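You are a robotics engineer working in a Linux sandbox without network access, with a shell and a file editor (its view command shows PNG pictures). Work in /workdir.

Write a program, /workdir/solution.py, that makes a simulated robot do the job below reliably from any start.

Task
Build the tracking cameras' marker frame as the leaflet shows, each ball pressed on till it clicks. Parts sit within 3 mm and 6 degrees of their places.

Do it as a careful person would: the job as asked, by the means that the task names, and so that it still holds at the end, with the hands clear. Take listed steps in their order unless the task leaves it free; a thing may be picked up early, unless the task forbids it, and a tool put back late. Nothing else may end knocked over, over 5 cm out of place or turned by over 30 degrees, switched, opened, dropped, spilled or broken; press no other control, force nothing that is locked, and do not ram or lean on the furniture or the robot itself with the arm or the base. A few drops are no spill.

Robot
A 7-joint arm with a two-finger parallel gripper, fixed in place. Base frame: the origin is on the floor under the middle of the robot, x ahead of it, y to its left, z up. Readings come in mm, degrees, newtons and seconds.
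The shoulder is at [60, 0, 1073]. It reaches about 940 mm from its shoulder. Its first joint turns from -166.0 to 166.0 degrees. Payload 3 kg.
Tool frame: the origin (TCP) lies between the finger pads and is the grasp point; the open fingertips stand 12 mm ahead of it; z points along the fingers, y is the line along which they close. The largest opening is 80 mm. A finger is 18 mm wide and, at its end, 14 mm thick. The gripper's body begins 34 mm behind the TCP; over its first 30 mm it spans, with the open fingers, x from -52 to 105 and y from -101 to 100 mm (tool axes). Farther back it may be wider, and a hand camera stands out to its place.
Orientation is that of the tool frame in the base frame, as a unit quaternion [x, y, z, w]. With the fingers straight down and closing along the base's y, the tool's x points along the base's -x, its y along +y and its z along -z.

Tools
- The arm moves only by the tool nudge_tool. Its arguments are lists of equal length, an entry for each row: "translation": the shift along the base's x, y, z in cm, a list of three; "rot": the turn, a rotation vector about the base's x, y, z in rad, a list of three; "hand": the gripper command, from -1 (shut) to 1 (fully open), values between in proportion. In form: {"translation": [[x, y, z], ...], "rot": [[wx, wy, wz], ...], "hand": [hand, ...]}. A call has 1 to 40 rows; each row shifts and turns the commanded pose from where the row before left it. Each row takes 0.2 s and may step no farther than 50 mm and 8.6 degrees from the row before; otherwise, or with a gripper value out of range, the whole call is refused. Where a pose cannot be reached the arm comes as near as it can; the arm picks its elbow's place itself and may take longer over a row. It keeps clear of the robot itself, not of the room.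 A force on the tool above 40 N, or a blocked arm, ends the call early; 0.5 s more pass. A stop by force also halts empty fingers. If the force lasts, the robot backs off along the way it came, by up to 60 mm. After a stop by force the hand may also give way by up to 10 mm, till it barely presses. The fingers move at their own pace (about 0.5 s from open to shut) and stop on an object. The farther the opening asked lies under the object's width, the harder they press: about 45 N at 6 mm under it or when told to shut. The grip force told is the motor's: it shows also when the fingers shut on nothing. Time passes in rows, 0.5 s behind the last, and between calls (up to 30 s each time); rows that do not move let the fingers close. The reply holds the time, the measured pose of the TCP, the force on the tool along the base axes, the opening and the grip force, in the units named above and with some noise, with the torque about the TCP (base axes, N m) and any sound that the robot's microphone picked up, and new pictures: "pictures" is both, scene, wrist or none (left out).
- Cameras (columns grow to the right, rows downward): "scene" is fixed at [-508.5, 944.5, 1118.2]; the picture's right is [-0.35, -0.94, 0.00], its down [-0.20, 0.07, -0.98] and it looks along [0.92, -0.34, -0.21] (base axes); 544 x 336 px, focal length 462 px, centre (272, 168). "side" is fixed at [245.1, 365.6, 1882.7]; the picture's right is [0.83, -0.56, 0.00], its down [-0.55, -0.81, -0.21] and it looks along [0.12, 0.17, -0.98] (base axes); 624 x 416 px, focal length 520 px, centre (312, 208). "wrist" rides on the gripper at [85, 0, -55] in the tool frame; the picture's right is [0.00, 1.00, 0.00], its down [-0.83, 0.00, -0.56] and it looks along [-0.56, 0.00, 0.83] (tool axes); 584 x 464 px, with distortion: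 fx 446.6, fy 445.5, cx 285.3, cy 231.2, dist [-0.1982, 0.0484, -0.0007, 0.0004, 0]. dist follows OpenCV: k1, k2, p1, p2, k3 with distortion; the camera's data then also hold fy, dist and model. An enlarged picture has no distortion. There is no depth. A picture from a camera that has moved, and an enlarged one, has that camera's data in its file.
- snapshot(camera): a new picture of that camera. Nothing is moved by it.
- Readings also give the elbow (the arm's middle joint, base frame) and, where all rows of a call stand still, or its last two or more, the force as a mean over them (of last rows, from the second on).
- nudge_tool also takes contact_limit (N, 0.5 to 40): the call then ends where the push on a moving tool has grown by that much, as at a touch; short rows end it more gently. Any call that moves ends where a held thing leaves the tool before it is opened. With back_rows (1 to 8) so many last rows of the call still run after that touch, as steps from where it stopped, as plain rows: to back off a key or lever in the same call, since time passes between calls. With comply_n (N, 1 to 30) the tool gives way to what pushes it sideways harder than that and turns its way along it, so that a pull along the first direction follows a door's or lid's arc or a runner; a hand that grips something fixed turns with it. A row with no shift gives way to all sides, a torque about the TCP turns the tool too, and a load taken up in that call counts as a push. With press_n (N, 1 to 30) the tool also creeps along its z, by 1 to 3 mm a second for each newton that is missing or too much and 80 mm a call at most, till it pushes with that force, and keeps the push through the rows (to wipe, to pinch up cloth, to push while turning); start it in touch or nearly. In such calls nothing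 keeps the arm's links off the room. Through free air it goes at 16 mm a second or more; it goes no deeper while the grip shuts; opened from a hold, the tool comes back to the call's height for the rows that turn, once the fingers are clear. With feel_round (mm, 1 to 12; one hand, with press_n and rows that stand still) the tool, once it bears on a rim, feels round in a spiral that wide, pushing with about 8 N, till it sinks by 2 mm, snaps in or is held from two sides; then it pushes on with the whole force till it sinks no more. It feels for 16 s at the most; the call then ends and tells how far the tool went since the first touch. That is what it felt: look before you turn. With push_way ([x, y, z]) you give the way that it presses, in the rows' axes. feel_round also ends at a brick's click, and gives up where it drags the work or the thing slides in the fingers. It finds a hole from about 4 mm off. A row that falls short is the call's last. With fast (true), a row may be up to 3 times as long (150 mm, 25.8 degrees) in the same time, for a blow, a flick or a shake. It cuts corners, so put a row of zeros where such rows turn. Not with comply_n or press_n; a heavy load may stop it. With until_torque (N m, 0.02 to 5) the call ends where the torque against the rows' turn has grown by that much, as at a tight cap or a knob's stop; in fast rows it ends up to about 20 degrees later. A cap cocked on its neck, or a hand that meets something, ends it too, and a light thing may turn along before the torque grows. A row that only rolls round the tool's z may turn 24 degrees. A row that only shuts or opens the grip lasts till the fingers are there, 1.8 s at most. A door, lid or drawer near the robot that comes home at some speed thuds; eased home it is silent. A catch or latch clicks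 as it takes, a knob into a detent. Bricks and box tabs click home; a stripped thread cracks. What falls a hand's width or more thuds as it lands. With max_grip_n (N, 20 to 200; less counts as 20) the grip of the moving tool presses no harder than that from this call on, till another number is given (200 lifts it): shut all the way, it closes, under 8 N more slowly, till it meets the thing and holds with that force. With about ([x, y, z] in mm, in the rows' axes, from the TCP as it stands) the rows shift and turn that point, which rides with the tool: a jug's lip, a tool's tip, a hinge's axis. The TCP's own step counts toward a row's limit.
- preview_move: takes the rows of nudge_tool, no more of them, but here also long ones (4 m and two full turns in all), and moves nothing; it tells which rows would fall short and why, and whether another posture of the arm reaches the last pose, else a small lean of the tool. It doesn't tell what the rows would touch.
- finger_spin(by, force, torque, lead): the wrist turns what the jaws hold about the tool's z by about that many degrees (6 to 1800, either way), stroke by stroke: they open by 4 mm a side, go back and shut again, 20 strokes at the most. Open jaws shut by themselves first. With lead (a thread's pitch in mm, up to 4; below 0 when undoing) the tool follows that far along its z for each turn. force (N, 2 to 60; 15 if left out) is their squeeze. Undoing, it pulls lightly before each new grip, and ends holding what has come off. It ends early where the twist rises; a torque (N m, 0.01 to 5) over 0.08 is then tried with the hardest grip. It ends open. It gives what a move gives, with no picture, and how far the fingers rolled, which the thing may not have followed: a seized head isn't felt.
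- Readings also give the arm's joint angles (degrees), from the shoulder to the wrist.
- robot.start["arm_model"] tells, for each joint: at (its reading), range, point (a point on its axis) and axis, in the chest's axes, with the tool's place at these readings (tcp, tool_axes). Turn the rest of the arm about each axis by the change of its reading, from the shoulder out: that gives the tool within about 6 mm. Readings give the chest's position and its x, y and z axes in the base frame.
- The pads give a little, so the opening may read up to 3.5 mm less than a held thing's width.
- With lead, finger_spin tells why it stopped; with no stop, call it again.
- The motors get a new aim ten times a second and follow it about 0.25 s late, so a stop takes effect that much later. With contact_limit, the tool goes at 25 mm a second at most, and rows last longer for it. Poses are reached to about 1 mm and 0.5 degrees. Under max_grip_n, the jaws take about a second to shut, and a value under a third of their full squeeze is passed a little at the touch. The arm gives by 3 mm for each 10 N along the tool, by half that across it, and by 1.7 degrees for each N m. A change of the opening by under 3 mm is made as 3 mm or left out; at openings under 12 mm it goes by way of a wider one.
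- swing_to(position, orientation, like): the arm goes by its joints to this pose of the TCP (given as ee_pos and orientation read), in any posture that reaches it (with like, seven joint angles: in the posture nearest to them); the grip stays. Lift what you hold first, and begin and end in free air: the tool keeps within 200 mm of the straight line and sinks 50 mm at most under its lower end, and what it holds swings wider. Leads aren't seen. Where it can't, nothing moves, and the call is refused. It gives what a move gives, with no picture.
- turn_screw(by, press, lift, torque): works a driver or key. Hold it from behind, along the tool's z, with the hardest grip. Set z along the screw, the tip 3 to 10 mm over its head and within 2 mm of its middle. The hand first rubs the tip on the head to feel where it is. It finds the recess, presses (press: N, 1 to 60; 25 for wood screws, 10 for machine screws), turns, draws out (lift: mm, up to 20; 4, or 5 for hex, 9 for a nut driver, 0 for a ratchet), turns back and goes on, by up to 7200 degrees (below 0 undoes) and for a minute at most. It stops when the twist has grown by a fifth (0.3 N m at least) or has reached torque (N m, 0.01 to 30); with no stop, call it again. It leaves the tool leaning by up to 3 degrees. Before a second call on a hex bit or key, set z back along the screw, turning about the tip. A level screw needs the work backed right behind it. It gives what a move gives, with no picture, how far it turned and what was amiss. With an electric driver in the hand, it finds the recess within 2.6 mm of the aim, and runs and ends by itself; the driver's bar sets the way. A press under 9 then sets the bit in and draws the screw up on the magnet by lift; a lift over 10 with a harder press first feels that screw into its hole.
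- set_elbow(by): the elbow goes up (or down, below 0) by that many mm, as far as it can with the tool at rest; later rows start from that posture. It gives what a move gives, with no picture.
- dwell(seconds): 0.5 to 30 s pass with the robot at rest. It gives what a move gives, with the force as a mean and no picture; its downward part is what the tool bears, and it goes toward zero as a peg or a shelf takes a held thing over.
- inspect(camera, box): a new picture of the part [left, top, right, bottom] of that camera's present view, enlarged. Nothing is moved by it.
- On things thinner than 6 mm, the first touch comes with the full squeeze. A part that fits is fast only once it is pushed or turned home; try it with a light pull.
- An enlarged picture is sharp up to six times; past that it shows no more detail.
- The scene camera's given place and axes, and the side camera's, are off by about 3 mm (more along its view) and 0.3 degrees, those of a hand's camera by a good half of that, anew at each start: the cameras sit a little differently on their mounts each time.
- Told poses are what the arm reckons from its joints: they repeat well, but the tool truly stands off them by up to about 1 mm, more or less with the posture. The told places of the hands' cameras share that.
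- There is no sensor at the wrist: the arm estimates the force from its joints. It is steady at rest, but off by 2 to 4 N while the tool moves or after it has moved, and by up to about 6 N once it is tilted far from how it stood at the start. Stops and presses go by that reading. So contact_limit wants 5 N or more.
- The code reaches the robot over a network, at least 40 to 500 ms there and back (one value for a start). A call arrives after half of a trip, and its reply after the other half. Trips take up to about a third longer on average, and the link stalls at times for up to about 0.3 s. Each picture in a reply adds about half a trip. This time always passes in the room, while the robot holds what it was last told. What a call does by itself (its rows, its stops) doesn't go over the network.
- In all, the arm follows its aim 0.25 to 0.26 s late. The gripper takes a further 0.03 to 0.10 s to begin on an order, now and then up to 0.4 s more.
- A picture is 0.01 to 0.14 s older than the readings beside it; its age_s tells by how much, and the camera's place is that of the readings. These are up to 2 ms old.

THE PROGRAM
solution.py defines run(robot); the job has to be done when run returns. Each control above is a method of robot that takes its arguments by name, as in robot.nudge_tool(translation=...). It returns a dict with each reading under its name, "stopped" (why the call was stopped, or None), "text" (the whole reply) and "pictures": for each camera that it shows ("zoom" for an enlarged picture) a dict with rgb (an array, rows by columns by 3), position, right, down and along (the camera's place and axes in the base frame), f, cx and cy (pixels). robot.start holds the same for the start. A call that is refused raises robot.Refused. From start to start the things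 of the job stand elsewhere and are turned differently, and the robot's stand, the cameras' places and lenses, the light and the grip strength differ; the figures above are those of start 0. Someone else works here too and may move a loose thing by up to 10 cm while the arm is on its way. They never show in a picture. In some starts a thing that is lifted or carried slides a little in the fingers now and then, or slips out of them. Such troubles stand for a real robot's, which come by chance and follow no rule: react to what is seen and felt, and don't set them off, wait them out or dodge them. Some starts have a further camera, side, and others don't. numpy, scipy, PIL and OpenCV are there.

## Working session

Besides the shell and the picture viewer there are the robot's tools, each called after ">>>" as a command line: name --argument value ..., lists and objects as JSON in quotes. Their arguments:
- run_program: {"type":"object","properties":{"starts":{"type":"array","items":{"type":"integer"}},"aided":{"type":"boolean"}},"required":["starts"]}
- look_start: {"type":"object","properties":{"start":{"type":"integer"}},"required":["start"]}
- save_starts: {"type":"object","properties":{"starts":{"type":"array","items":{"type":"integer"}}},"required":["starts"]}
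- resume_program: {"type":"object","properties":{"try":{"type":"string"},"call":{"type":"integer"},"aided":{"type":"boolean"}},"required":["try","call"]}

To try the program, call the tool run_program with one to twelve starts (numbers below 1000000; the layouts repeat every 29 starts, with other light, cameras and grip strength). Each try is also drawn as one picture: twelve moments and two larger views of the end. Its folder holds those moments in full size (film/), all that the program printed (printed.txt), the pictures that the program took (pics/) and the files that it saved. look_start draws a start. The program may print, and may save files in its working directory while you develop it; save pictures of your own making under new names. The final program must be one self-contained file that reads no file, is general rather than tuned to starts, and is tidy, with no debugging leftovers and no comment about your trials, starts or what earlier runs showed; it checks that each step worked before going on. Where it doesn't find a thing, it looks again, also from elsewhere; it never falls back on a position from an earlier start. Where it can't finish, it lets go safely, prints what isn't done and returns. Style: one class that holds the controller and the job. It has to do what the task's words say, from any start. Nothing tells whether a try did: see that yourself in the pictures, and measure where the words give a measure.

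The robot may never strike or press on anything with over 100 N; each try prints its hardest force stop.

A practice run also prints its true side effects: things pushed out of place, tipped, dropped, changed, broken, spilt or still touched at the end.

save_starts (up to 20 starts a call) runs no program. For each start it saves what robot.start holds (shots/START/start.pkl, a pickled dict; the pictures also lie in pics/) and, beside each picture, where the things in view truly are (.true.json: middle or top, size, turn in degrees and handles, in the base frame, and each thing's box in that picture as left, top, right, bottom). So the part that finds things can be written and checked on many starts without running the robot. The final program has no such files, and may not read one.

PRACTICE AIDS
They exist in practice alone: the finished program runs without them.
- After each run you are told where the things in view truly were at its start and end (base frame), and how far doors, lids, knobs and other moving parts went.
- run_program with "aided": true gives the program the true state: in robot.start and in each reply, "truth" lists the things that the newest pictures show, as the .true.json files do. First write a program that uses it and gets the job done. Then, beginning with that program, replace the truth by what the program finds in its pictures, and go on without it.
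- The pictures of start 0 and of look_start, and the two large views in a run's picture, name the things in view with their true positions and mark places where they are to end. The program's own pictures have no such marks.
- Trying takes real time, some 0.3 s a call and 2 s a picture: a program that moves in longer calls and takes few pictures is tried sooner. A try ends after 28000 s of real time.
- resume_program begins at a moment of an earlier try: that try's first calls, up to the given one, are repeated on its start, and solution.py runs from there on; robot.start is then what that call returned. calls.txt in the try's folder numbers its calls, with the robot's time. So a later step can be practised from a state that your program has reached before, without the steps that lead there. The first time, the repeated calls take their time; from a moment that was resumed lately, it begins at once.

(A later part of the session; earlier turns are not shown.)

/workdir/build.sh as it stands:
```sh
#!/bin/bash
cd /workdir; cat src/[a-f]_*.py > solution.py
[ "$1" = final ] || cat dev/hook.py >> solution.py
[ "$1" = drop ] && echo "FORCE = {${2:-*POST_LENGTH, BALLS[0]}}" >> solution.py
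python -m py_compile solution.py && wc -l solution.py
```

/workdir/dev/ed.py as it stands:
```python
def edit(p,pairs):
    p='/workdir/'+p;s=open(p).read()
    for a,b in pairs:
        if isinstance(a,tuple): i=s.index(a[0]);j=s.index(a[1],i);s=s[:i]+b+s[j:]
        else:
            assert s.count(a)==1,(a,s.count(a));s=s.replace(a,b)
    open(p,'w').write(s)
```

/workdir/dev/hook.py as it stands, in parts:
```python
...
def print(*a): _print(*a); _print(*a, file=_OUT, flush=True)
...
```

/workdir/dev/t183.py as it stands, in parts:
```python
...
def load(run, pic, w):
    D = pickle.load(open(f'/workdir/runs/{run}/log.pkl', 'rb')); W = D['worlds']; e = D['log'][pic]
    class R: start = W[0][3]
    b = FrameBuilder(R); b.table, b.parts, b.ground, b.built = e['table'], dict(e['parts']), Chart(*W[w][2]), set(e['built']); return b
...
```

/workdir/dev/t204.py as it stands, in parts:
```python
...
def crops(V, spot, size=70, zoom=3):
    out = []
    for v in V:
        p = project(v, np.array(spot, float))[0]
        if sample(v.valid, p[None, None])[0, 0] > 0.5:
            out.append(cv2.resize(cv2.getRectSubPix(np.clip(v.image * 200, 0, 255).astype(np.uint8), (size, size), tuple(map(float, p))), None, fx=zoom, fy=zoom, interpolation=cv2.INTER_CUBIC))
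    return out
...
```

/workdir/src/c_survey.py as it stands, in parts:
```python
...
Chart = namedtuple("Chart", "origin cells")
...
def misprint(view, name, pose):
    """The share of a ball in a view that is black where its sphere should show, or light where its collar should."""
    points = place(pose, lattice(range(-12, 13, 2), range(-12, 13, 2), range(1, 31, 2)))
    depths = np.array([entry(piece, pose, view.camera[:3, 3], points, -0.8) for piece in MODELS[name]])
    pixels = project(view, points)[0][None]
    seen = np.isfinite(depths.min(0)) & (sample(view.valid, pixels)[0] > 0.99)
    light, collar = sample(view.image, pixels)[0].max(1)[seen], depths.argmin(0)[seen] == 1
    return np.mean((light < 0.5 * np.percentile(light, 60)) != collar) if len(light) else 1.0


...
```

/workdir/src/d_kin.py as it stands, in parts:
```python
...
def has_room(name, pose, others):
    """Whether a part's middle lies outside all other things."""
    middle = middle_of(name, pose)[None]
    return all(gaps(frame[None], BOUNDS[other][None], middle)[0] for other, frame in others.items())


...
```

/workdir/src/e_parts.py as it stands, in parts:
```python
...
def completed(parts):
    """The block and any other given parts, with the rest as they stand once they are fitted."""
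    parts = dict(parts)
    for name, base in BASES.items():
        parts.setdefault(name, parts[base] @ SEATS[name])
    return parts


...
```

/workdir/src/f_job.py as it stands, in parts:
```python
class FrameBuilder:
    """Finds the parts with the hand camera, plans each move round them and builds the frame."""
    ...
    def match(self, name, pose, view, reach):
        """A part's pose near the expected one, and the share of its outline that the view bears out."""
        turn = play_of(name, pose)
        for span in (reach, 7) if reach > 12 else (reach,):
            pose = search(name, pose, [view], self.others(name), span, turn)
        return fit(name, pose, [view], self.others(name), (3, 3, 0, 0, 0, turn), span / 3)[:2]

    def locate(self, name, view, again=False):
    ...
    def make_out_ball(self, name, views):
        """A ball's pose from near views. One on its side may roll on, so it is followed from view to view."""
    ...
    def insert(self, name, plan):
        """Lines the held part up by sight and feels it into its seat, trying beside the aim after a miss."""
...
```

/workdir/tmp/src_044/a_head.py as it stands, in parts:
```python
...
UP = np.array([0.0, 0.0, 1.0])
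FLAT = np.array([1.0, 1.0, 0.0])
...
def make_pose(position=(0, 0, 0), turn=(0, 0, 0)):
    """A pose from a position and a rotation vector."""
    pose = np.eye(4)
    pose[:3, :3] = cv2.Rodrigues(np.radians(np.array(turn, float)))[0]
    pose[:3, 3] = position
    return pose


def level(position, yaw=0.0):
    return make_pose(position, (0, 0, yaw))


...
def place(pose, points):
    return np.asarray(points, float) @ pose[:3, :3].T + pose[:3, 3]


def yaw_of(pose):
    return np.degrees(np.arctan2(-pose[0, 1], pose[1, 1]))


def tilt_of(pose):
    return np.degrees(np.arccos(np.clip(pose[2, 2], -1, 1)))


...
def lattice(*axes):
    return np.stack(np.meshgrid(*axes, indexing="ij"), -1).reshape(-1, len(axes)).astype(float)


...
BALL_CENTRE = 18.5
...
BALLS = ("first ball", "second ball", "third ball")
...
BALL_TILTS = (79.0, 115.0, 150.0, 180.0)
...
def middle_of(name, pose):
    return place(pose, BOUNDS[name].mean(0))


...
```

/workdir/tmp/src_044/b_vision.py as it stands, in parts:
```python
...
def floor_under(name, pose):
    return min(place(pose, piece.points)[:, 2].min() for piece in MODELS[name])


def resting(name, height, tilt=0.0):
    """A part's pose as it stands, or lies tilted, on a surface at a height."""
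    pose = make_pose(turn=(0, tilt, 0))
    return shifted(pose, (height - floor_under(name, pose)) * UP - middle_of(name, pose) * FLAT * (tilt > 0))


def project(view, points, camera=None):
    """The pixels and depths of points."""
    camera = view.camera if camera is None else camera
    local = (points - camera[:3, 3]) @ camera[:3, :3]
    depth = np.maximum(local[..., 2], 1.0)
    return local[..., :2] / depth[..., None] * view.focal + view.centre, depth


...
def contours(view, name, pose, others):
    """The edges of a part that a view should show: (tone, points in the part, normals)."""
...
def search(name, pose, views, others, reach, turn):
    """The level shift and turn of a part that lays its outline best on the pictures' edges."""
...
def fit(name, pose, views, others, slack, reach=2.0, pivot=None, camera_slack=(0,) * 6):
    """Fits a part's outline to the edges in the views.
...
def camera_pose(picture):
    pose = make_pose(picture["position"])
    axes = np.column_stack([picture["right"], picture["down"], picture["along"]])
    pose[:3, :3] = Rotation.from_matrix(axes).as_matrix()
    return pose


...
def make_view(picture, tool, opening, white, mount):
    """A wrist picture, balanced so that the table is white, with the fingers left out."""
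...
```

View /workdir/runs/051_start216/film.png

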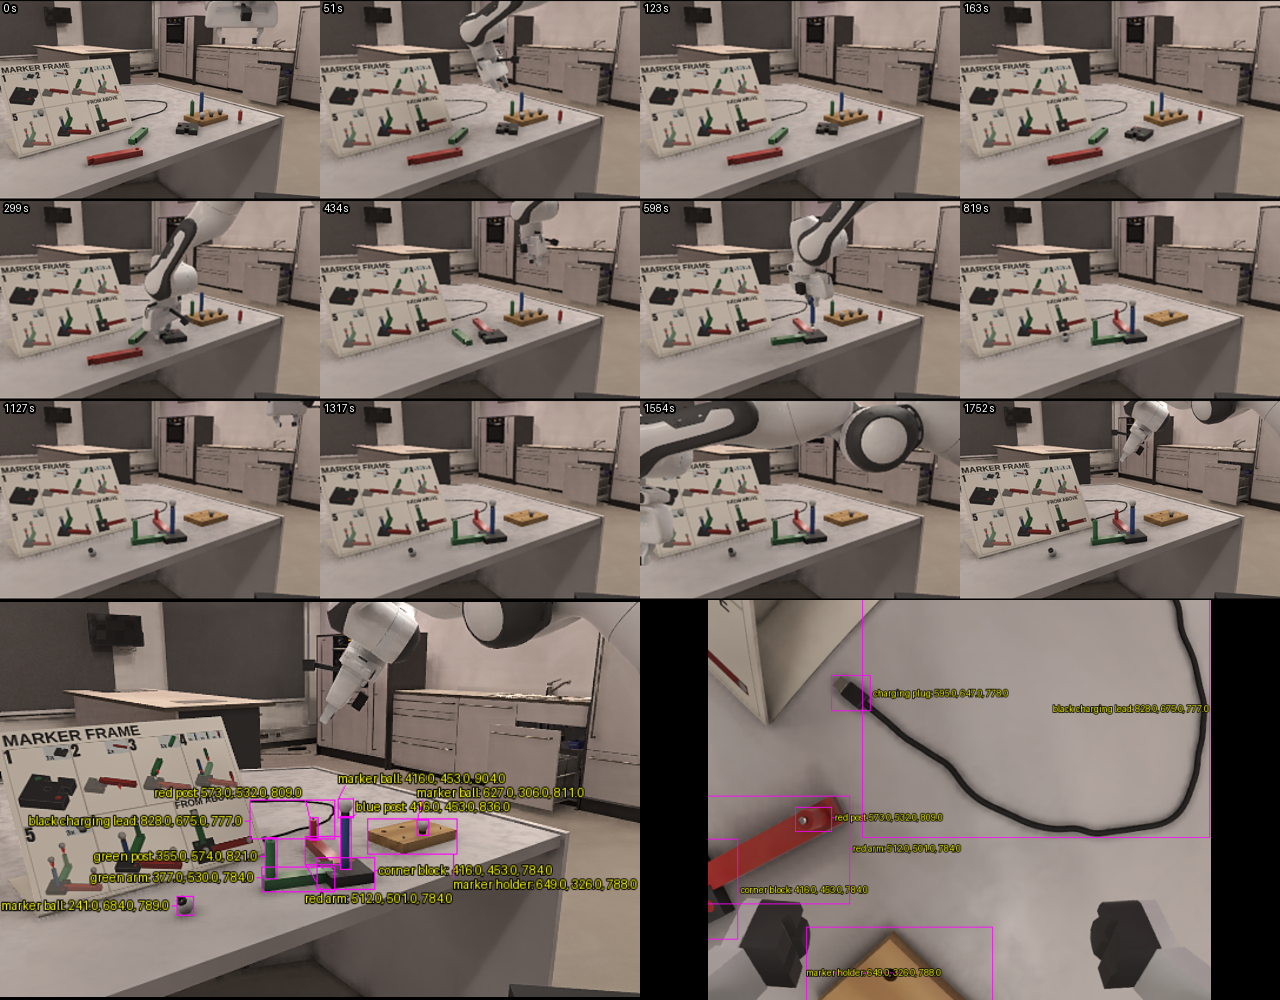

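```bash
cd /workdir && ls runs/051_start216 runs/051_start216/pics | head -30; ls runs/051_start216/pics | wc -l; grep -n snapshot runs/051_start216/calls.txt | tail -130 | awk '{print $0}' | cut -c1-120 | head -60; cat dev/hook.py dev/resume.py dev/t204.py dev/t183.py
```

```text
runs/051_start216:
calls.txt
film
film.png
pics
printed.txt
solution.py

runs/051_start216/pics:
000_scene.json
000_scene.png
000_side.json
000_side.png
000_wrist.json
000_wrist.png
003_wrist.json
003_wrist.png
006_wrist.json
006_wrist.png
008_wrist.json
008_wrist.png
010_wrist.json
010_wrist.png
013_wrist.json
013_wrist.png
015_wrist.json
015_wrist.png
017_wrist.json
017_wrist.png
020_wrist.json
594
622:622 1162.9 s snapshot
624:624 1164.6 s snapshot
626:626 1166.1 s snapshot
628:628 1167.7 s snapshot
630:630 1169.4 s snapshot
632:632 1171.7 s snapshot
634:634 1173.2 s snapshot
636:636 1175.0 s snapshot
638:638 1177.5 s snapshot
640:640 1179.1 s snapshot
642:642 1180.8 s snapshot
644:644 1182.3 s snapshot
646:646 1184.2 s snapshot
648:648 1186.5 s snapshot
650:650 1188.2 s snapshot
652:652 1189.9 s snapshot
654:654 1222.2 s snapshot
656:656 1223.8 s snapshot
658:658 1225.3 s snapshot
660:660 1227.2 s snapshot
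662:662 1229.4 s snapshot
664:664 1230.9 s snapshot
666:666 1232.7 s snapshot
668:668 1234.9 s snapshot
670:670 1237.2 s snapshot
672:672 1239.5 s snapshot
674:674 1241.2 s snapshot
676:676 1243.0 s snapshot
678:678 1245.6 s snapshot
680:680 1247.3 s snapshot
682:682 1249.1 s snapshot
684:684 1251.3 s snapshot
687:687 1287.2 s snapshot
689:689 1293.4 s snapshot
692:692 1299.3 s snapshot
696:696 1310.3 s snapshot
698:698 1311.8 s snapshot
700:700 1313.5 s snapshot
702:702 1315.5 s snapshot
704:704 1317.2 s snapshot
706:706 1319.1 s snapshot
708:708 1321.4 s snapshot
710:710 1323.2 s snapshot
712:712 1324.7 s snapshot
714:714 1327.0 s snapshot
716:716 1328.6 s snapshot
718:718 1330.1 s snapshot
720:720 1332.8 s snapshot
722:722 1334.3 s snapshot
724:724 1336.2 s snapshot
726:726 1337.8 s snapshot
729:729 1371.6 s snapshot
731:731 1376.6 s snapshot
734:734 1383.6 s snapshot
739:739 1399.2 s snapshot
741:741 1400.7 s snapshot
743:743 1403.0 s snapshot
745:745 1404.7 s snapshot
747:747 1406.3 s snapshot
749:749 1407.8 s snapshot


import pickle as _pk, time as _tm, traceback as _tb
np.set_printoptions(precision=2, suppress=True, linewidth=200)
_LOG = []
FORCE = set()
def _rv(P): return Rotation.from_matrix(P[:3, :3]).as_rotvec(degrees=True)
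def _hook(name, before=None, after=None):
    inner = getattr(FrameBuilder, name)
    def outer(self, *a, **k):
        t0 = _tm.process_time(); memo = before(self, *a, **k) if before else None
        r = inner(self, *a, **k)
        if after: after(self, r, memo, _tm.process_time() - t0, *a, **k)
        return r
    setattr(FrameBuilder, name, outer)
_OUT = open('trace.txt', 'w'); _print = print
def print(*a): _print(*a); _print(*a, file=_OUT, flush=True)
def _say(self, *a): _print(f"[{self.reply.get('time', 0):.0f} p{len(_LOG)}]", *a, file=_OUT, flush=True)
_fit = fit; _last = {}
def fit(*a, **k):
    r = _fit(*a, **k); _last['support'] = r[1]; _last['n'] = _last.get('n', 0) + 1; return r
_snap = FrameBuilder.snap
def _snap2(self):
    real = self.robot
    class R:
        def snapshot(_, **k):
            r = real.snapshot(**k); _last['truth'] = r.get('truth'); return r
    self.robot = R()
    try: r = _snap(self)
    finally: self.robot = real
    _LOG.append(dict(picture={k: v for k, v in r[0].items() if k != 'rgb'}, tool=r[1], width=r[2], parts=dict(self.parts), held=self.held, grip=self.grip, mount=self.mount, white=self.white, table=self.table, truth=_last['truth'], notes=[], built=set(self.built)))
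    return r
FrameBuilder.snap = _snap2
def _loc(self, r, memo, dt, name, view, **k):
    views = [view]
    e = np.linalg.inv(memo) @ self.parts[name]; _LOG[-1]['notes'].append(('locate', name, self.parts[name], len(views)))
    _say(self, '   loc', name, len(views), 'd', e[:3, 3], f"{yaw_of(e):.2f} sup {_last['support']:.2f} z {self.parts[name][2, 3] - self.table:.2f}")
_hook('locate', lambda s, n, v, **k: s.parts[n], _loc)
_hook('find_upset', None, lambda s, r, m, dt, *a: r is not None and _say(s, '   UPSET', s.held))
def _gr(self, r, memo, dt, view):
    e = np.linalg.inv(memo[0]) @ self.grip; _LOG[-1]['notes'].append(('grip', self.held, self.parts[self.held], 1))
    _say(self, '   grip', self.held, 'd', e[:3, 3], _rv(e), f"tcp", np.linalg.inv(self.grip)[:3, 3], 'LOOSE' * bool(abs(e[2, 3]) > 1))
_hook('measure_grip', lambda s, v: (s.grip, _last['n']), _gr)
def _st(self, r, memo, dt, goal):
    _last['steer'] = (np.linalg.inv(goal) @ self.tool @ self.grip)
_hook('trim', None, _st)
def _sk(self, r, memo, dt, distance, give, step=1.2):
    e = _last.pop('steer', None)
    _say(self, f'   sink {r:.1f}/{distance:.1f} lag {self.tool[2, 3] - self.aim[2, 3]:.1f}', 'F', self.reply['contact_force'], 'drift', (self.tool - memo)[:2, 3], *(() if e is None else ('from', e[:3, 3], _rv(e))))
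_hook('sink', lambda s, *a, **k: s.tool, _sk)
_hook('press_home', None, lambda s, r, m, dt, goal: _say(s, '   home', r, f'over {s.height_over(goal):.1f}', s.reply['contact_force'], s.reply.get('heard')))
def _pl(tag):
    def f(self, r, memo, dt, *a, **k):
        _say(self, tag, a[:1], a[2:], f'cost {r.cost:.1f} cpu {dt:.1f} grip', r.grip[:3, 3], f'tilt {np.degrees(np.arcsin(r.grip[2, 0])):.0f}', r.way[0][:2, 3], f'{yaw_of(r.way[0]):.0f} ->', r.way[-1][:2, 3], f'{yaw_of(r.way[-1]):.0f}')
    return f
_hook('plan_site', None, _pl('SITE')); _hook('plan_parking', None, _pl('PARK'))
_hook('approach', lambda s, n, p, o: _pl('TAKE')(s, p, 0, 0, n))
_hook('take', None, lambda s, r, m, dt, n, p: _say(s, '   width', s.width, 'F', s.reply['contact_force'], 'q', s.joints.round().astype(int)))
_hook('drag', lambda s, n, p: _say(s, 'DRAG', n))
_hook('set_down', None, lambda s, r, m, dt, spot: _say(s, 'SET', spot[:3, 3], is_lying(spot)))
def _iv(self, r, memo, dt, views):
    _last['views'] = views
    if r: return _say(self, 'MISSING', r, f'cpu {dt:.1f}')
    _say(self, f'SURVEY cpu {dt:.1f} table {self.table:.1f}', ' '.join(f"{n[0] + n.split()[-1][0]}{p[0, 3]:.0f},{p[1, 3]:.0f},{p[2, 3] - self.table:.0f}" for n, p in self.parts.items() if n not in self.built))
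    _last.setdefault('worlds', []).append((self.table, dict(self.parts), tuple(self.ground), dict(self.robot.start, pictures={'wrist': {k: v for k, v in self.robot.start['pictures']['wrist'].items() if k != 'rgb'}})))
_hook('interpret', None, _iv)
_hook('calibrate', None, lambda s, r, m, dt: _say(s, f"CALIB table {s.table:.2f} sup {_last['support']:.2f} mount", s.mount[:3, 3], _rv(s.mount)))
_hook('swing', None, lambda s, r, m, dt, t, j: (not r or np.abs(s.joints - j).max() > 15) and _say(s, '   swing', r, t[:3, 3], j.round(), s.joints.round()))
def _fc(self, r, memo, dt, corners, step):
    z = [(c @ self.grip)[2, 3] - self.table for c in corners] if self.held else [0]
    _say(self, '   rows', r, len(corners), f'z {np.median(z):.0f}/{max(z):.0f}', 'dq', (self.joints - postures(corners[-1], self.shoulder)[0][0]).round())
_hook('follow_corners', None, _fc)
def _tru(name): return sorted({(tuple(t['centre']), t['yaw'], t.get('tilt')) for t in _last['truth'] or () if t['name'] == ('marker ball' if name in BALLS else name)})
def _ex(self, r, memo, dt, name):
    p = self.parts[name]; _LOG[-1]['notes'].append(('examine', name, p, 3))
    _say(self, 'EXAM', name, middle_of(name, p), f'yaw {yaw_of(p):.0f} tilt {np.degrees(np.arccos(min(p[2, 2], 1))):.0f} cpu {dt:.0f} TRUE', min(_tru(name) or [((0, 0, 0),)], key=lambda t: np.linalg.norm(t[0] - p[:3, 3])))
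_hook('examine', None, _ex)
_hook('measure_skews', None, lambda s, r, m, dt: _say(s, 'SKEW', {k: round(float(v), 2) for k, v in r.items()}, ' '.join(f"{n}: {middle_of(n, s.parts[n])[:2]} {yaw_of(s.parts[n]):.1f}" for n in ('block', *ARM_LENGTH)), f'cpu {dt:.1f}'))
SKEW = {}
def _sq(self):
    for arm in list(SKEW):
        self.measure_skews(); keep = SEATS[arm]; SEATS[arm] = keep @ level((8, 0, 0), SKEW.pop(arm)) @ level((-8, 0, 0))
        _say(self, 'FORCED SKEW', arm); self.straighten(arm); SEATS[arm] = keep
_hook('square_up', _sq)
_rng = np.random.default_rng()
_follow = FrameBuilder.follow
def _follow2(self, way, **k):
    names = [f.name for f in _tb.extract_stack()]
    if self.held in FORCE and 'carry' in names and 'insert' in names and len(way) > 8:
        FORCE.discard(self.held); n = int(_rng.uniform(0.15, 0.95) * len(way)); way = way[:n + 2]
        legs = list(zip([self.aim, *way], way))
        self.read(self.robot.nudge_tool(translation=[((b - a)[:3, 3] / 10).tolist() for a, b in legs], rot=[np.radians(turn_between(a, b)).tolist() for a, b in legs], hand=[-1] * (len(legs) - 3) + [0.1] * 3, pictures='none'))
        self.opening = 50; self.set_opening(0.0); self.aim = self.tool; _say(self, 'FORCED'); self.check_hold()
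    return _follow(self, way, **k)
FrameBuilder.follow = _follow2
_hook('follow', None, lambda s, r, m, dt, w, **k: (not r or s.reply.get('heard') not in (None, 'snap')) and _say(s, '   STOP', s.reply['stopped'], s.reply.get('heard'), s.reply['contact_force'], (s.tool - w[-1])[:3, 3], [l for l in s.reply['text'].split('\n') if 'reach' in l]))
def _ch(self):
    if self.held and self.width < KINDS[kind_of(self.held)].width - 7:
        _say(self, 'DROP', self.held, 'at', (self.tool @ self.grip)[:3, 3], 'from', _last.get('took'), [l for l in self.reply['text'].split('\n') if l.split(':')[0] not in self.robot.start and 'joints allow' not in l], [f.name for f in _tb.extract_stack()[-7:-2] if f.name != 'outer'])
        _last['drop'] = self.held
_hook('check_hold', _ch)
_hook('lift', lambda s: _last.update(took=(s.tool[:3, 3].round(), s.reply['time'])))
def run(robot):
    try: FrameBuilder(robot).build()
    except Exception: print(_tb.format_exc())
    _pk.dump(dict(log=_LOG, worlds=_last.get('worlds')), open('log.pkl', 'wb'))
    print('cpu', round(_tm.process_time()))
FAIL = set()
def _fl(self, view):
    if self.held in FAIL:
        FAIL.discard(self.held); raise RuntimeError('forced failure')
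_hook('measure_grip', _fl)
"""usage: resume.py TRY PIC [lost]: solution.py goes on from the state logged at picture PIC"""
import sys,pickle,base64,subprocess,zlib
r,k=sys.argv[1],int(sys.argv[2]);D=pickle.load(open(f'/workdir/runs/{r}/log.pkl','rb'));e=D['log'][k-1];W=D['worlds']
st=dict(start=W[0][3],parts=e['parts'],built=e['built'],mount=e['mount'],white=e['white'],table=e['table'],ground=W[min(int(sys.argv[4]) if len(sys.argv)>4 else 1,len(W)-1)][2],lost=sys.argv[3] if len(sys.argv)>3 else None)
subprocess.run(['/workdir/build.sh'])
open('/workdir/solution.py','a').write(f'''
import base64, zlib
_ST = _pk.loads(zlib.decompress(base64.b64decode({base64.b64encode(zlib.compress(pickle.dumps(st)))!r})))
_init = FrameBuilder.__init__
def _init2(self, robot):
    class R: start = _ST['start']
    _init(self, R); self.robot = robot
    self.read(robot.dwell(seconds=0.5)); self.aim = self.tool; self.opening = 79
    self.parts, self.built, self.mount, self.white, self.table = (_ST[k] for k in ('parts', 'built', 'mount', 'white', 'table'))
    self.ground = Chart(*_ST['ground']); self.calibrated = True; self.sited = bool(self.built); self.snapped = set(self.built)
    if _ST['lost']: self.astray.add(_ST['lost']); self.parts.pop(_ST['lost'], None)
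FrameBuilder.__init__ = _init2
''')
import sys; sys.path.insert(0, '/workdir/dev')
from t183 import *
from PIL import Image
import os
def views_of(run, ks):
    L = pickle.load(open(f'/workdir/runs/{run}/log.pkl', 'rb'))['log']
    f = sorted(glob.glob(f'/workdir/runs/{run}/pics/*wrist.png'), key=lambda p: int(os.path.basename(p).split('_')[0])); off = len(f) - len(L)
    pics = [dict(L[k]['picture'], rgb=np.array(Image.open(f[k + off]).convert('RGB'))) for k in ks]
    white = table_colour(pics)
    return [make_view(p, L[k]['tool'], L[k]['width'], white, L[k]['mount']) for p, k in zip(pics, ks)]
def crops(V, spot, size=70, zoom=3):
    out = []
    for v in V:
        p = project(v, np.array(spot, float))[0]
        if sample(v.valid, p[None, None])[0, 0] > 0.5:
            out.append(cv2.resize(cv2.getRectSubPix(np.clip(v.image * 200, 0, 255).astype(np.uint8), (size, size), tuple(map(float, p))), None, fx=zoom, fy=zoom, interpolation=cv2.INTER_CUBIC))
    return out
if __name__ == '__main__':
    k0 = int(sys.argv[1]); rows = []
    for ks in (range(k0, k0 + 8), range(k0 + 8, k0 + 24), range(k0 + 24, k0 + 40)):
        c = crops(views_of('048_start204', ks), (456, 304, 789)); c += [c[0] * 0] * (7 - len(c)); rows.append(np.hstack(c[:7]))
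    Image.fromarray(np.vstack(rows)).save('/workdir/tmp/v.png')
import sys, glob, pickle, time, numpy as np
src = ''.join(open(f).read() for f in sorted(glob.glob('/workdir/src/[a-f]_*.py')))
exec(src)
np.set_printoptions(precision=1, suppress=True, linewidth=200)
def load(run, pic, w):
    D = pickle.load(open(f'/workdir/runs/{run}/log.pkl', 'rb')); W = D['worlds']; e = D['log'][pic]
    class R: start = W[0][3]
    b = FrameBuilder(R); b.table, b.parts, b.ground, b.built = e['table'], dict(e['parts']), Chart(*W[w][2]), set(e['built']); return b
if __name__ == '__main__':
  for run, pic, w, name in (('044_start183', 69, 2, 'first ball'), ('044_start183', 155, -5, 'third ball'), ('044_start186', 77, 2, 'red post'), ('044_start186', 101, 4, 'red post')):
    b = load(run, pic, w); t = time.time()
    print(run, b.built, middle_of(name, b.parts[name]), tilt_of(b.parts[name]))
    arm, p = b.plan_retreat(name)
    print('   ', arm, round(p.cost, 1), p.grip[:3, 3], np.degrees(np.arcsin(p.grip[2, 0])), p.way[0][:2, 3], yaw_of(p.way[0]), p.way[-1][:2, 3], yaw_of(p.way[-1]), f'{time.time() - t:.1f}s')
```

```bash
cd /workdir && ./build.sh && cat > dev/t216.py <<'EOF'
import sys, json, os; sys.path.insert(0, '/workdir/dev')
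from t183 import *
from PIL import Image
run = '051_start216'
f = sorted(glob.glob(f'/workdir/runs/{run}/pics/*wrist.json'), key=lambda p: int(os.path.basename(p).split('_')[0]))
for p in f:
    n = int(os.path.basename(p).split('_')[0]); d = json.load(open(p))
    if n > 440:
        e, a = np.array(d['position']), np.array(d['along'])
        if e[2] < 1150: print(n, e, e + a * (789 - e[2]) / a[2])
EOF
python dev/t216.py; cat runs/051_start216/pics/003_wrist.json
```

```text
2017 solution.py
444 [510.7 573.2 956.7] [573.  532.1 789. ]
447 [641.1 292.  964.4] [586.9 349.1 789. ]
449 [640.6 292.3 883.6] [611.3 323.1 789. ]
457 [ 448.7  386.8 1038.6] [399.6 487.2 789. ]
459 [ 449.   386.7 1007.9] [406.  474.8 789. ]
461 [449.9 386.9 994.7] [409.5 469.7 789. ]
494 [ 449.8  387.2 1051.4] [397.6 493.1 789. ]
496 [702.6 202.8 964.7] [664.5 271.8 789. ]
498 [700.1 201.9 883.5] [679.6 239.  789. ]
528 [444.4 684.3 973. ] [361.7 684.8 789. ]
530 [279.  683.8 971.6] [361.9 683.4 789. ]
534 [361.6 689.6 989.9] [362.5 685.2 789. ]
539 [298.3 619.5 919.6] [373.8 694.8 789. ]
541 [298.2 619.3 838. ] [326.5 647.5 789. ]
550 [294.4 682.2 907.7] [275.3 682.3 789. ]
564 [323.7 682.8 971.7] [241.7 682.4 789. ]
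566 [158.5 682.3 971.2] [241.5 682.3 789. ]
570 [242.3 687.3 989.4] [241.8 683.1 789. ]
594 [315.6 686.  970.7] [233.3 685.8 789. ]
596 [151.6 685.4 971.6] [233.4 685.4 789. ]
601 [233.7 690.7 989.7] [233.9 686.  789. ]
657 [319.8 685.1 973.2] [237.6 684.9 789. ]
659 [154.  683.9 971.6] [236.2 684.4 789. ]
663 [236.2 689.5 989.4] [236.7 685.3 789. ]
735 [ 59.6 890.5 972. ] [ 18.8 819.2 789. ]
737 [-58.8 767.5 971.8] [ 21.5 788.9 789. ]
740 [ 21.4 852.1 989.8] [ 18.2 849.4 789. ]
778 [ 30.1 773.4 971.7] [-51.1 773.8 789. ]
780 [-134.1  773.1  972. ] [-51.3 773.4 789. ]
783 [-51.8 777.8 989.6] [-51.6 774.  789. ]
822 [ 89.1 892.1 972.4] [ 48.4 821.3 789. ]
824 [ 48.4 903.  971.6] [ 48.5 820.5 789. ]
827 [ 43.1 852.8 989.7] [ 47.5 851.1 789. ]
864 [ 46.1 819.9 971.4] [-33.2 798.2 789. ]
867 [-116.2  797.8  972.1] [-33.3 798.  789. ]
870 [-34.2 803.6 989.9] [-33.6 799.6 789. ]
908 [ 28.5 774.4 971.5] [-53.7 774.3 789. ]
910 [-135.9  773.2  972.6] [-54. 773. 789.]
913 [-53.7 778.7 989.5] [-53.6 774.9 789. ]
952 [749.2 531.6 972. ] [667.6 532.4 789. ]
954 [561.4 512.3 971.9] [643.6 512.1 789. ]
957 [689.  556.7 989.6] [689.1 552.2 789. ]
{"position": [20.9, 446.6, 1370.5], "right": [-0.9961, -0.0891, -0.0009], "down": [-0.0827, 0.9222, 0.3779], "along": [-0.0329, 0.3764, -0.9258], "f": 446.6, "cx": 285.3, "cy": 231.2, "fy": 445.5, "dist": [-0.1982, 0.0484, -0.0007, 0.0004, 0], "model": "radial", "age_s": 0.047}
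```

>>> run_program --starts '[216]' --aided true

```text
start 216: the program ran to its end; ended at 999 s after 575 calls; force stops 0; side effects: none; picture: runs/052_start216/film.png
truly, at the start (base frame, mm): corner block middle [501.0, 402.0, 784.0], turned 86.0 degrees; red arm middle [236.0, 609.0, 784.0], turned -58.0 degrees; green arm middle [407.0, 574.0, 784.0], turned -11.0 degrees; green post middle [633.0, 387.0, 823.0], turned -46.0 degrees; blue post middle [671.0, 347.0, 838.0], turned -46.0 degrees; red post middle [616.0, 188.0, 805.0], turned 66.0 degrees; marker ball middle [666.0, 266.0, 811.0], turned -46.0 degrees; marker ball middle [627.0, 306.0, 811.0], turned -46.0 degrees; marker ball middle [589.0, 345.0, 811.0], turned -46.0 degrees
truly, at the end (base frame, mm): corner block middle [421.0, 432.0, 784.0], turned 36.0 degrees; red arm middle [509.0, 495.0, 784.0], turned 36.0 degrees; green arm middle [370.0, 502.0, 784.0], turned 126.0 degrees; green post middle [342.0, 542.0, 821.0], turned -39.0 degrees; blue post middle [421.0, 432.0, 836.0], turned -39.0 degrees; red post middle [565.0, 535.0, 809.0], turned 71.0 degrees; marker ball middle [421.0, 432.0, 904.0], turned -69.0 degrees; marker ball middle [565.0, 535.0, 849.0], turned -54.0 degrees; marker ball middle [342.0, 542.0, 874.0], turned -40.0 degrees; charging plug middle [595.0, 647.0, 778.0], turned 141.0 degrees; leaflet middle [418.0, 829.0, 907.0], turned -41.0 degrees; marker holder middle [649.0, 326.0, 788.0], turned -46.0 degrees
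Setback: the block has left the fingers.
Setback: the block has left the fingers.
Setback: the block has left the fingers.
Setback: the second ball has left the fingers.
Setback: not in sight: second ball.
The frame is built.
cpu 302
```

```bash
cd /workdir && cat > dev/t216.py <<'EOF'
import sys, json, os; sys.path.insert(0, '/workdir/dev')
from t183 import *
from t204 import crops
from PIL import Image
D = pickle.load(open('/workdir/runs/052_start216/log.pkl', 'rb')); e = D['log'][-1]
class R: start = D['worlds'][0][3]
b = FrameBuilder(R); b.table, b.mount, b.white = e['table'], e['mount'], e['white']
b.ground = Chart(*D['worlds'][1][2])
fr = completed({'block': level((416, 453, b.table), 27)})
b.parts = {**{k: v for k, v in e['parts'].items() if k in ('leaflet', 'holder')}, **{k: v for k, v in fr.items() if k not in BALLS[1:]}}
def view(n, run='051_start216'):
    d = json.load(open(f'/workdir/runs/{run}/pics/{n:03d}_wrist.json')); d['rgb'] = np.array(Image.open(f'/workdir/runs/{run}/pics/{n:03d}_wrist.png').convert('RGB'))
    return make_view(d, camera_pose(d) @ np.linalg.inv(b.lens), 80, b.white, b.mount)
SETS = [(528, 530, 534), (564, 566, 570), (594, 596, 601), (657, 659, 663)]
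if __name__ == '__main__':
    rows = [np.hstack(crops([view(n) for n in s], (362, 684, 789) if s[0] == 528 else (241, 684, 789), 130, 2)) for s in SETS]
    Image.fromarray(np.vstack([np.hstack(rows[:2]), np.hstack(rows[2:])])).save('/workdir/tmp/v.png')
EOF
python dev/t216.py
```

```text
(no output)
```

View /workdir/tmp/v.png

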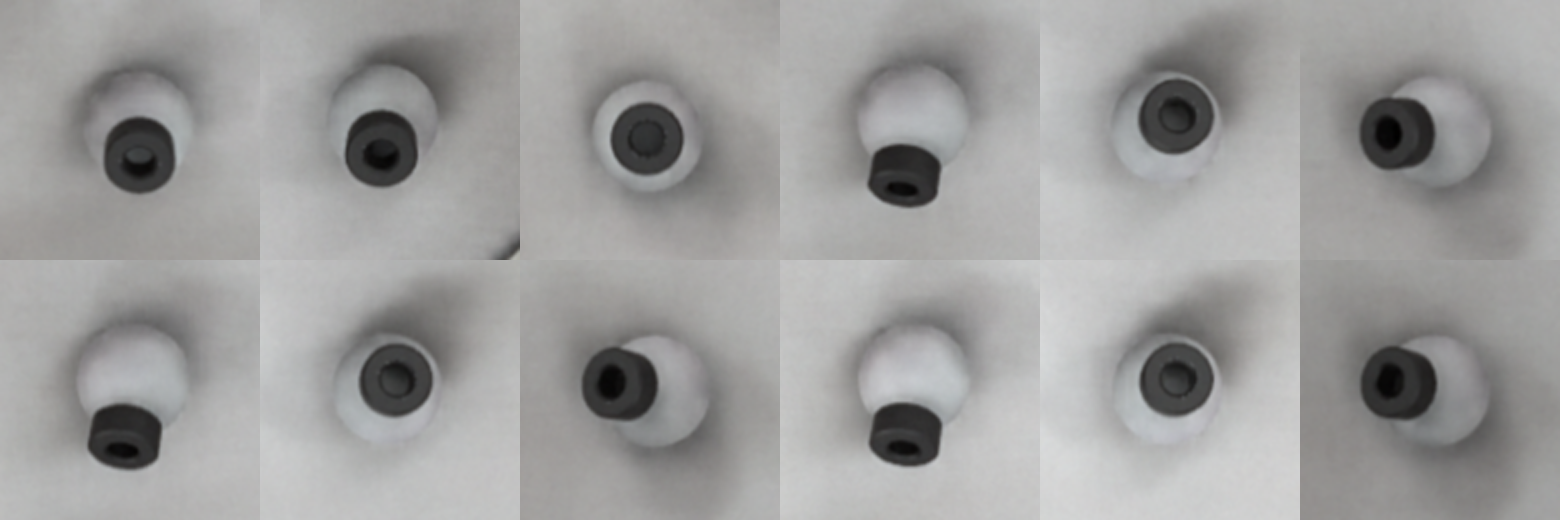

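```bash
cd /workdir && cat > dev/t216b.py <<'EOF'
from t216 import *
name = 'second ball'
for s, spot in zip(SETS, [(362, 684), (241.6, 682.4), (233.4, 685.6), (237, 685)]):
    views = [view(n) for n in s]
    b.parts[name] = make_pose((*spot, b.table))
    t = time.time(); p = b.make_out_ball(name, views); print(s, None if p is None else (middle_of(name, p), tilt_of(p), yaw_of(p)), f'{time.time() - t:.1f}s')
    known, others = b.parts[name], b.others(name)
    spot = middle_of(name, known) * FLAT + floor_under(name, known) * UP
    found = [(0.0, level(spot, yaw) @ resting(name, 0, tilt)) for tilt, yaw in lattice(BALL_TILTS, range(0, 360, 40))]
    for v, reaches in zip(views[-2:], ((8, 40), (12,))):
        m = [(score, *b.match(name, pose, v, reach)) for score, pose in found for reach in reaches]
        m = sorted(((score + sup - 4 * misprint(v, name, pose), sup, misprint(v, name, pose), pose) for score, pose, sup in m), key=lambda i: -i[0])[:10]
        for sc, sup, mp, pose in m[:4]: print(f'    {sc:.2f} sup {sup:.2f} mis {mp:.2f}', middle_of(name, pose), f'{tilt_of(pose):.0f} {yaw_of(pose):.0f}', has_room(name, pose, others))
        found = [(i[0], i[3]) for i in m]; print()
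EOF
cd dev && python t216b.py
```

```text
(528, 530, 534) (array([361.7, 682.7, 789.4]), np.float64(180.0), np.float64(-0.0)) 8.4s
    0.67 sup 0.89 mis 0.05 [360.8 682.2 789.4] 180 -0 True
    0.67 sup 0.89 mis 0.05 [360.8 682.2 789.4] 180 -0 True
    0.65 sup 0.89 mis 0.06 [360.8 682.2 789.4] 180 -40 True
    0.65 sup 0.89 mis 0.06 [360.8 682.2 789.4] 180 -40 True

    1.24 sup 0.85 mis 0.07 [361.7 682.7 789.4] 180 -0 True
    1.22 sup 0.83 mis 0.07 [361.7 682.7 789.4] 180 -0 True
    1.21 sup 0.85 mis 0.07 [361.7 682.7 789.4] 180 160 True
    1.21 sup 0.85 mis 0.07 [361.7 682.7 789.4] 180 -40 True

(564, 566, 570) None 6.1s
    0.23 sup 0.48 mis 0.06 [246.  681.1 787.7] 115 -23 True
    0.22 sup 0.48 mis 0.06 [246.  681.1 787.7] 115 -23 True
    0.21 sup 0.49 mis 0.07 [246.3 682.3 787.7] 115 -17 True
    0.19 sup 0.47 mis 0.07 [246.4 682.3 787.7] 115 -16 True

    0.31 sup 0.35 mis 0.07 [244.5 682.4 787.7] 115 -17 True
    0.26 sup 0.29 mis 0.04 [245.1 688.9 787.7] 115 22 True
    0.26 sup 0.31 mis 0.07 [244.5 682.4 787.7] 115 -17 True
    0.23 sup 0.27 mis 0.04 [242.  676.5 787.7] 115 -50 True

(594, 596, 601) None 6.6s
    0.24 sup 0.48 mis 0.06 [245.9 679.8 787.7] 115 -31 True
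    0.14 sup 0.37 mis 0.06 [246.1 690.7 787.7] 115 30 True
    0.14 sup 0.25 mis 0.03 [235.  673.2 787.7] 115 -99 True
    0.09 sup 0.31 mis 0.05 [242.3 676.  787.7] 115 -60 True

    0.37 sup 0.33 mis 0.03 [246.6 686.1 787.7] 115 6 True
    0.27 sup 0.24 mis 0.03 [237.7 673.9 787.7] 115 -77 True
    0.20 sup 0.30 mis 0.05 [243.6 678.8 787.7] 115 -37 True
    0.18 sup 0.35 mis 0.10 [243.6 682.4 787.7] 115 -18 True

(657, 659, 663) None 8.1s
    0.25 sup 0.51 mis 0.07 [247.2 683.1 787.7] 115 -13 True
    0.17 sup 0.39 mis 0.06 [244.7 692.6 787.7] 115 42 True
    0.16 sup 0.39 mis 0.06 [244.7 692.6 787.7] 115 42 True
    0.14 sup 0.39 mis 0.06 [244.4 678.  787.7] 115 -45 True

    0.44 sup 0.45 mis 0.03 [245.8 682.3 787.7] 115 -17 True
    0.39 sup 0.30 mis 0.02 [246.2 688.2 787.7] 115 15 True
    0.39 sup 0.36 mis 0.03 [245.2 680.1 787.7] 115 -27 True
    0.38 sup 0.29 mis 0.02 [246.2 688.3 787.7] 115 15 True
```

```bash
cd /workdir && cat > dev/t216c.py <<'EOF'
from t216 import *
name = 'second ball'; others = b.others(name)
s = SETS[1]; views = [view(n) for n in s]
for tilt in (105, 115, 125, 132, 140, 150, 160):
    out = []
    for v in views:
        m = [b.match(name, level((241, 683, b.table), yaw) @ resting(name, 0, tilt), v, 8) for yaw in range(0, 360, 40)]
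        pose, sup = max(m, key=lambda i: i[1] - 4 * misprint(v, name, i[0]))
        out.append(f'{sup:.2f} {misprint(v, name, pose):.2f} {place(pose, BALL_CENTRE * UP)} {yaw_of(pose):.0f}')
    print(tilt, ' | '.join(out))
pose = level((241, 683, b.table), 0) @ resting(name, 0, 140)
pose = b.match(name, pose, views[2], 8)[0]
for _ in range(2):
    pose, sup, _ = fit(name, pose, views, others, (3, 3, 0, 0, 20, 20), 3, make_pose(place(pose, BALL_CENTRE * UP)) @ level((0, 0, 0), yaw_of(pose)))
    print(middle_of(name, pose), tilt_of(pose), yaw_of(pose), sup, [round(misprint(v, name, pose), 2) for v in views])
EOF
cd dev && python t216c.py
```

```text
105 0.60 0.13 [242.2 683.1 786.4] -7 | 0.33 0.04 [250.2 677.6 786.4] -29 | 0.36 0.17 [243.5 679.4 786.4] -28
115 0.66 0.12 [242.1 683.1 786.4] -8 | 0.47 0.07 [249.  681.6 786.4] -16 | 0.48 0.03 [248.  680.1 786.4] -21
125 0.57 0.05 [244.8 681.2 786.4] -18 | 0.58 0.05 [245.9 679.2 786.4] -30 | 0.48 0.03 [246.7 681.7 786.4] -17
132 0.50 0.05 [244.1 683.5 786.4] -9 | 0.53 0.05 [242.3 677.2 786.4] -47 | 0.46 0.04 [244.2 679.8 786.4] -28
140 0.68 0.04 [243.6 683.8 786.4] -8 | 0.55 0.06 [242.9 681.4 786.4] -24 | 0.70 0.06 [243.5 683.5 786.4] -10
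150 0.84 0.02 [242.2 683.1 786.4] -14 | 0.54 0.19 [231.9 692.4 786.4] 103 | 0.80 0.05 [241.5 683.2 786.4] -16
160 0.58 0.02 [241.2 683.4 786.4] -17 | 0.57 0.25 [232.3 690.2 786.4] 99 | 0.62 0.05 [239.2 683.3 786.4] -21
[240.4 683.6 788.9] 147.20188717018726 -14.272979683970524 0.7447552447552448 [np.float64(0.04), np.float64(0.09), np.float64(0.05)]
[240.4 683.6 788.9] 147.32107294333477 -14.329881085747404 0.7517482517482518 [np.float64(0.05), np.float64(0.1), np.float64(0.05)]
```

```bash
cd /workdir && cat > dev/t216d.py <<'EOF'
from t216 import *
name = 'second ball'; others = b.others(name)
s = SETS[1]; views = [view(n) for n in s]
true = level((240.4, 683.6, b.table), -14.3) @ resting(name, 0, 147.3)
ims = []
for v in views:
    print([(t, len(p)) for t, p, n in contours(v, name, true, others)])
    p = search(name, true, [v], others, 8, 20); print('search', middle_of(name, p), yaw_of(p), misprint(v, name, true))
    p, sup = b.match(name, true, v, 8); print('match', middle_of(name, p), yaw_of(p), sup, misprint(v, name, p))
    c = project(v, middle_of(name, true))[0].round()
    im = cv2.resize(cv2.getRectSubPix(np.clip(v.image * 200, 0, 255).astype(np.uint8), (101, 101), tuple(map(float, c))), None, fx=5, fy=5, interpolation=cv2.INTER_CUBIC)
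    for pose, col in ((true, (0, 255, 0)), (p, (255, 0, 0))):
        for t, pts, n in contours(v, name, pose, others):
            for q in project(v, place(pose, pts))[0]: cv2.circle(im, tuple(((q - c + 50.5) * 5).astype(int).tolist()), 2, col, -1)
    ims.append(im)
Image.fromarray(np.hstack(ims)).save('/workdir/tmp/v.png')
EOF
cd dev && python t216d.py
```

```text
[('grey', 51), ('dark', 40)]
search [240.4 683.6 789. ] -14.3 0.04733373277411624
match [240.7 683.5 789. ] -13.85993177567809 0.8241758241758241 0.039544637507489516
[('grey', 64), ('dark', 40)]
search [239.3 682.5 789. ] -20.96666666666667 0.09644670050761421
match [239.9 683.6 789. ] -15.204272679918397 0.7647058823529411 0.12547288776796975
[('grey', 50), ('dark', 42)]
search [240.4 683.6 789. ] -14.3 0.05472038484666266
match [240.5 683.8 789. ] -13.225997258916758 0.8043478260869565 0.054086538461538464
```

View /workdir/tmp/v.png

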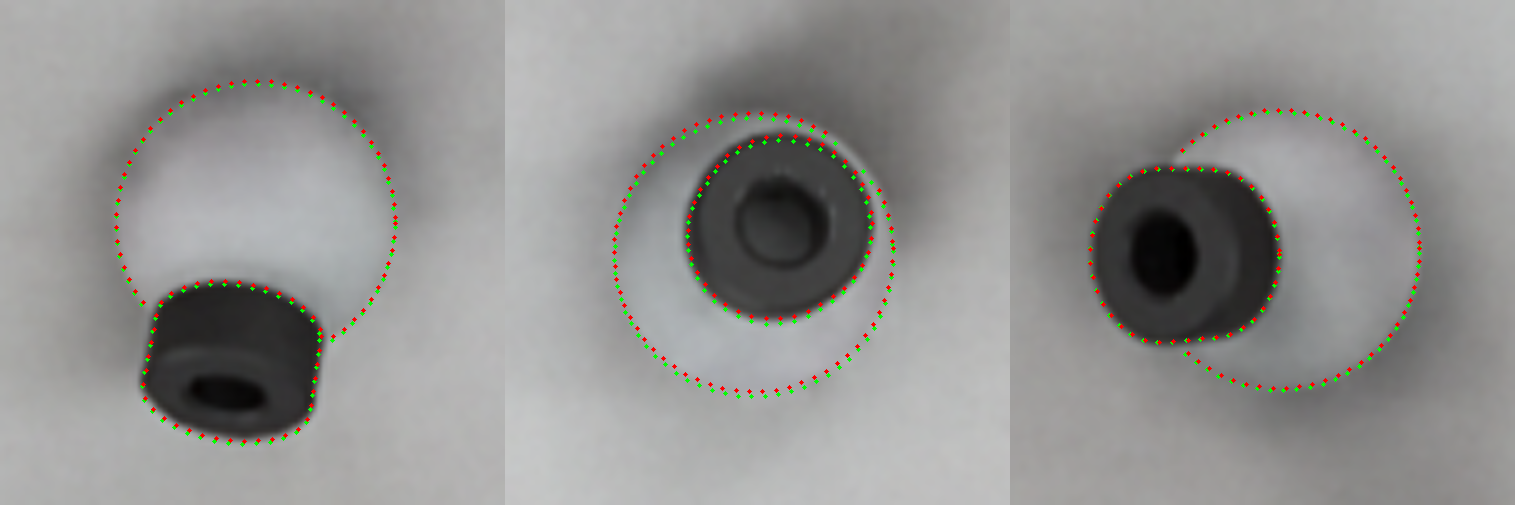

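```bash
cd /workdir && cat dev/tball.py; cp -r src tmp/src_051; python - <<'EOF'
import sys; sys.path.insert(0,'dev'); from ed import edit
edit('src/c_survey.py', [("""    return np.mean((light < 0.5 * np.percentile(light, 60)) != collar) if len(light) else 1.0
""", """    return 1.0 if collar.all() else np.mean((light < 0.53 * np.median(light[~collar])) != collar)
""")])
edit('src/f_job.py', [("""        return fit(name, pose, [view], self.others(name), (3, 3, 0, 0, 0, turn), span / 3)[:2]
""", """        rocking = name in BALLS and 100 < tilt_of(pose) < 170
        pivot = level(place(pose, BALL_CENTRE * UP), yaw_of(pose)) if rocking else None
        return fit(name, pose, [view], self.others(name), (3, 3, 0, 0, 10 * rocking, turn), span / 3, pivot)[:2]
""")])
EOF
cd dev && python t216b.py
```

```text
import sys; sys.path.insert(0, '/workdir/dev')
from t183 import *
from PIL import Image
import os
def view_of(run, L, k):
    e = L[k]; f = sorted(glob.glob(f'/workdir/runs/{run}/pics/*wrist.png'), key=lambda p: int(os.path.basename(p).split('_')[0]))
    off = len(f) - len(L)
    return make_view(dict(e['picture'], rgb=np.array(Image.open(f[k + off]).convert('RGB'))), e['tool'], e['width'], e['white'], e['mount'])
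cases = [('045_start183', k + 2, 'first ball', None) for k in (8, 19, 30, 41, 52)]
for f in sorted(glob.glob('/workdir/runs/0[34]*/log.pkl')):
    L = pickle.load(open(f, 'rb'))['log']
    cases += [(f.split('/')[-2], k, n[1], n[2]) for k, e in enumerate(L) for n in e['notes'] if n[0] == 'examine' and n[1] in BALLS]
print(len(cases))
for run, k, name, old in cases[int(sys.argv[1])::2]:
    L = pickle.load(open(f'/workdir/runs/{run}/log.pkl', 'rb'))['log']
    try: b = load(run, k, 0); views = [view_of(run, L, k - i) for i in (2, 1, 0)]
    except Exception as e: print(run, k, 'skip', e); continue
    t = time.time(); p = b.make_out_ball(name, views)
    d = lambda p: None if p is None else (middle_of(name, p), round(yaw_of(p)), round(tilt_of(p)))
    same = p is not None and old is not None and np.abs(p - old)[:3, 3].max() < 2.5 and abs(tilt_of(p) - tilt_of(old)) < 5
    print('same' if same else 'DIFF', run, k, name, *(() if same else (d(p), d(old))), f'{time.time() - t:.0f}s', flush=True)
(528, 530, 534) (array([361.7, 682.7, 789.4]), np.float64(180.0), np.float64(-0.0)) 10.6s
    0.65 sup 0.89 mis 0.06 [360.8 682.2 789.4] 180 -0 True
    0.65 sup 0.89 mis 0.06 [360.8 682.2 789.4] 180 -0 True
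    0.62 sup 0.90 mis 0.07 [360.8 682.2 789.4] 180 160 True
    0.62 sup 0.90 mis 0.07 [360.8 682.2 789.4] 180 160 True

    1.18 sup 0.85 mis 0.08 [361.7 682.7 789.4] 180 -0 True
    1.16 sup 0.83 mis 0.08 [361.7 682.7 789.4] 180 -0 True
    1.16 sup 0.85 mis 0.08 [361.7 682.7 789.4] 180 160 True
    1.14 sup 0.83 mis 0.08 [361.7 682.7 789.4] 180 160 True

(564, 566, 570) (array([240.4, 683.7, 789. ]), np.float64(148.08134421363425), np.float64(-13.983343384314187)) 7.0s
    0.35 sup 0.66 mis 0.08 [238.9 681.9 789. ] 148 -30 True
    0.34 sup 0.65 mis 0.08 [239.  681.9 789. ] 148 -30 True
    0.32 sup 0.75 mis 0.11 [239.9 683.6 788.9] 147 -14 True
    0.31 sup 0.56 mis 0.06 [244.3 681.3 788.1] 124 -24 True

    0.94 sup 0.82 mis 0.06 [240.4 683.7 789. ] 148 -14 True
    0.93 sup 0.82 mis 0.06 [240.4 683.7 789. ] 148 -14 True
    0.91 sup 0.82 mis 0.06 [240.4 683.7 789. ] 148 -14 True
    0.89 sup 0.79 mis 0.05 [240.4 683.8 789. ] 148 -11 True

(594, 596, 601) (array([240.3, 683.9, 789. ]), np.float64(148.45430687534906), np.float64(-14.93543033668346)) 6.1s
    0.44 sup 0.69 mis 0.06 [239.4 681.2 788.9] 145 -36 True
    0.42 sup 0.67 mis 0.06 [239.4 681.3 788.9] 146 -35 True
    0.36 sup 0.50 mis 0.03 [236.4 680.1 789. ] 151 -60 True
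    0.32 sup 0.53 mis 0.05 [241.3 677.3 788.2] 125 -56 True

    1.07 sup 0.88 mis 0.06 [240.3 683.9 789. ] 148 -15 True
    1.06 sup 0.89 mis 0.06 [240.3 683.9 789. ] 148 -15 True
    1.00 sup 0.88 mis 0.06 [240.3 683.9 789. ] 149 -14 True
    0.95 sup 0.88 mis 0.06 [240.4 684.  789. ] 148 -14 True

(657, 659, 663) (array([240.3, 683.9, 789. ]), np.float64(148.17666773924165), np.float64(-15.00409574754828)) 9.3s
    0.38 sup 0.61 mis 0.06 [244.1 680.7 788.2] 126 -30 True
    0.36 sup 0.54 mis 0.04 [237.7 680.2 788.9] 148 -51 True
    0.36 sup 0.63 mis 0.07 [239.5 681.5 788.9] 146 -34 True
    0.35 sup 0.52 mis 0.04 [231.5 679.6 788.9] 147 -112 True

    0.94 sup 0.82 mis 0.06 [240.3 683.9 789. ] 148 -15 True
    0.92 sup 0.80 mis 0.06 [240.3 683.9 789. ] 148 -15 True
    0.92 sup 0.82 mis 0.06 [240.3 684.  789. ] 148 -15 True
    0.92 sup 0.82 mis 0.06 [240.3 684.  789. ] 148 -15 True
```

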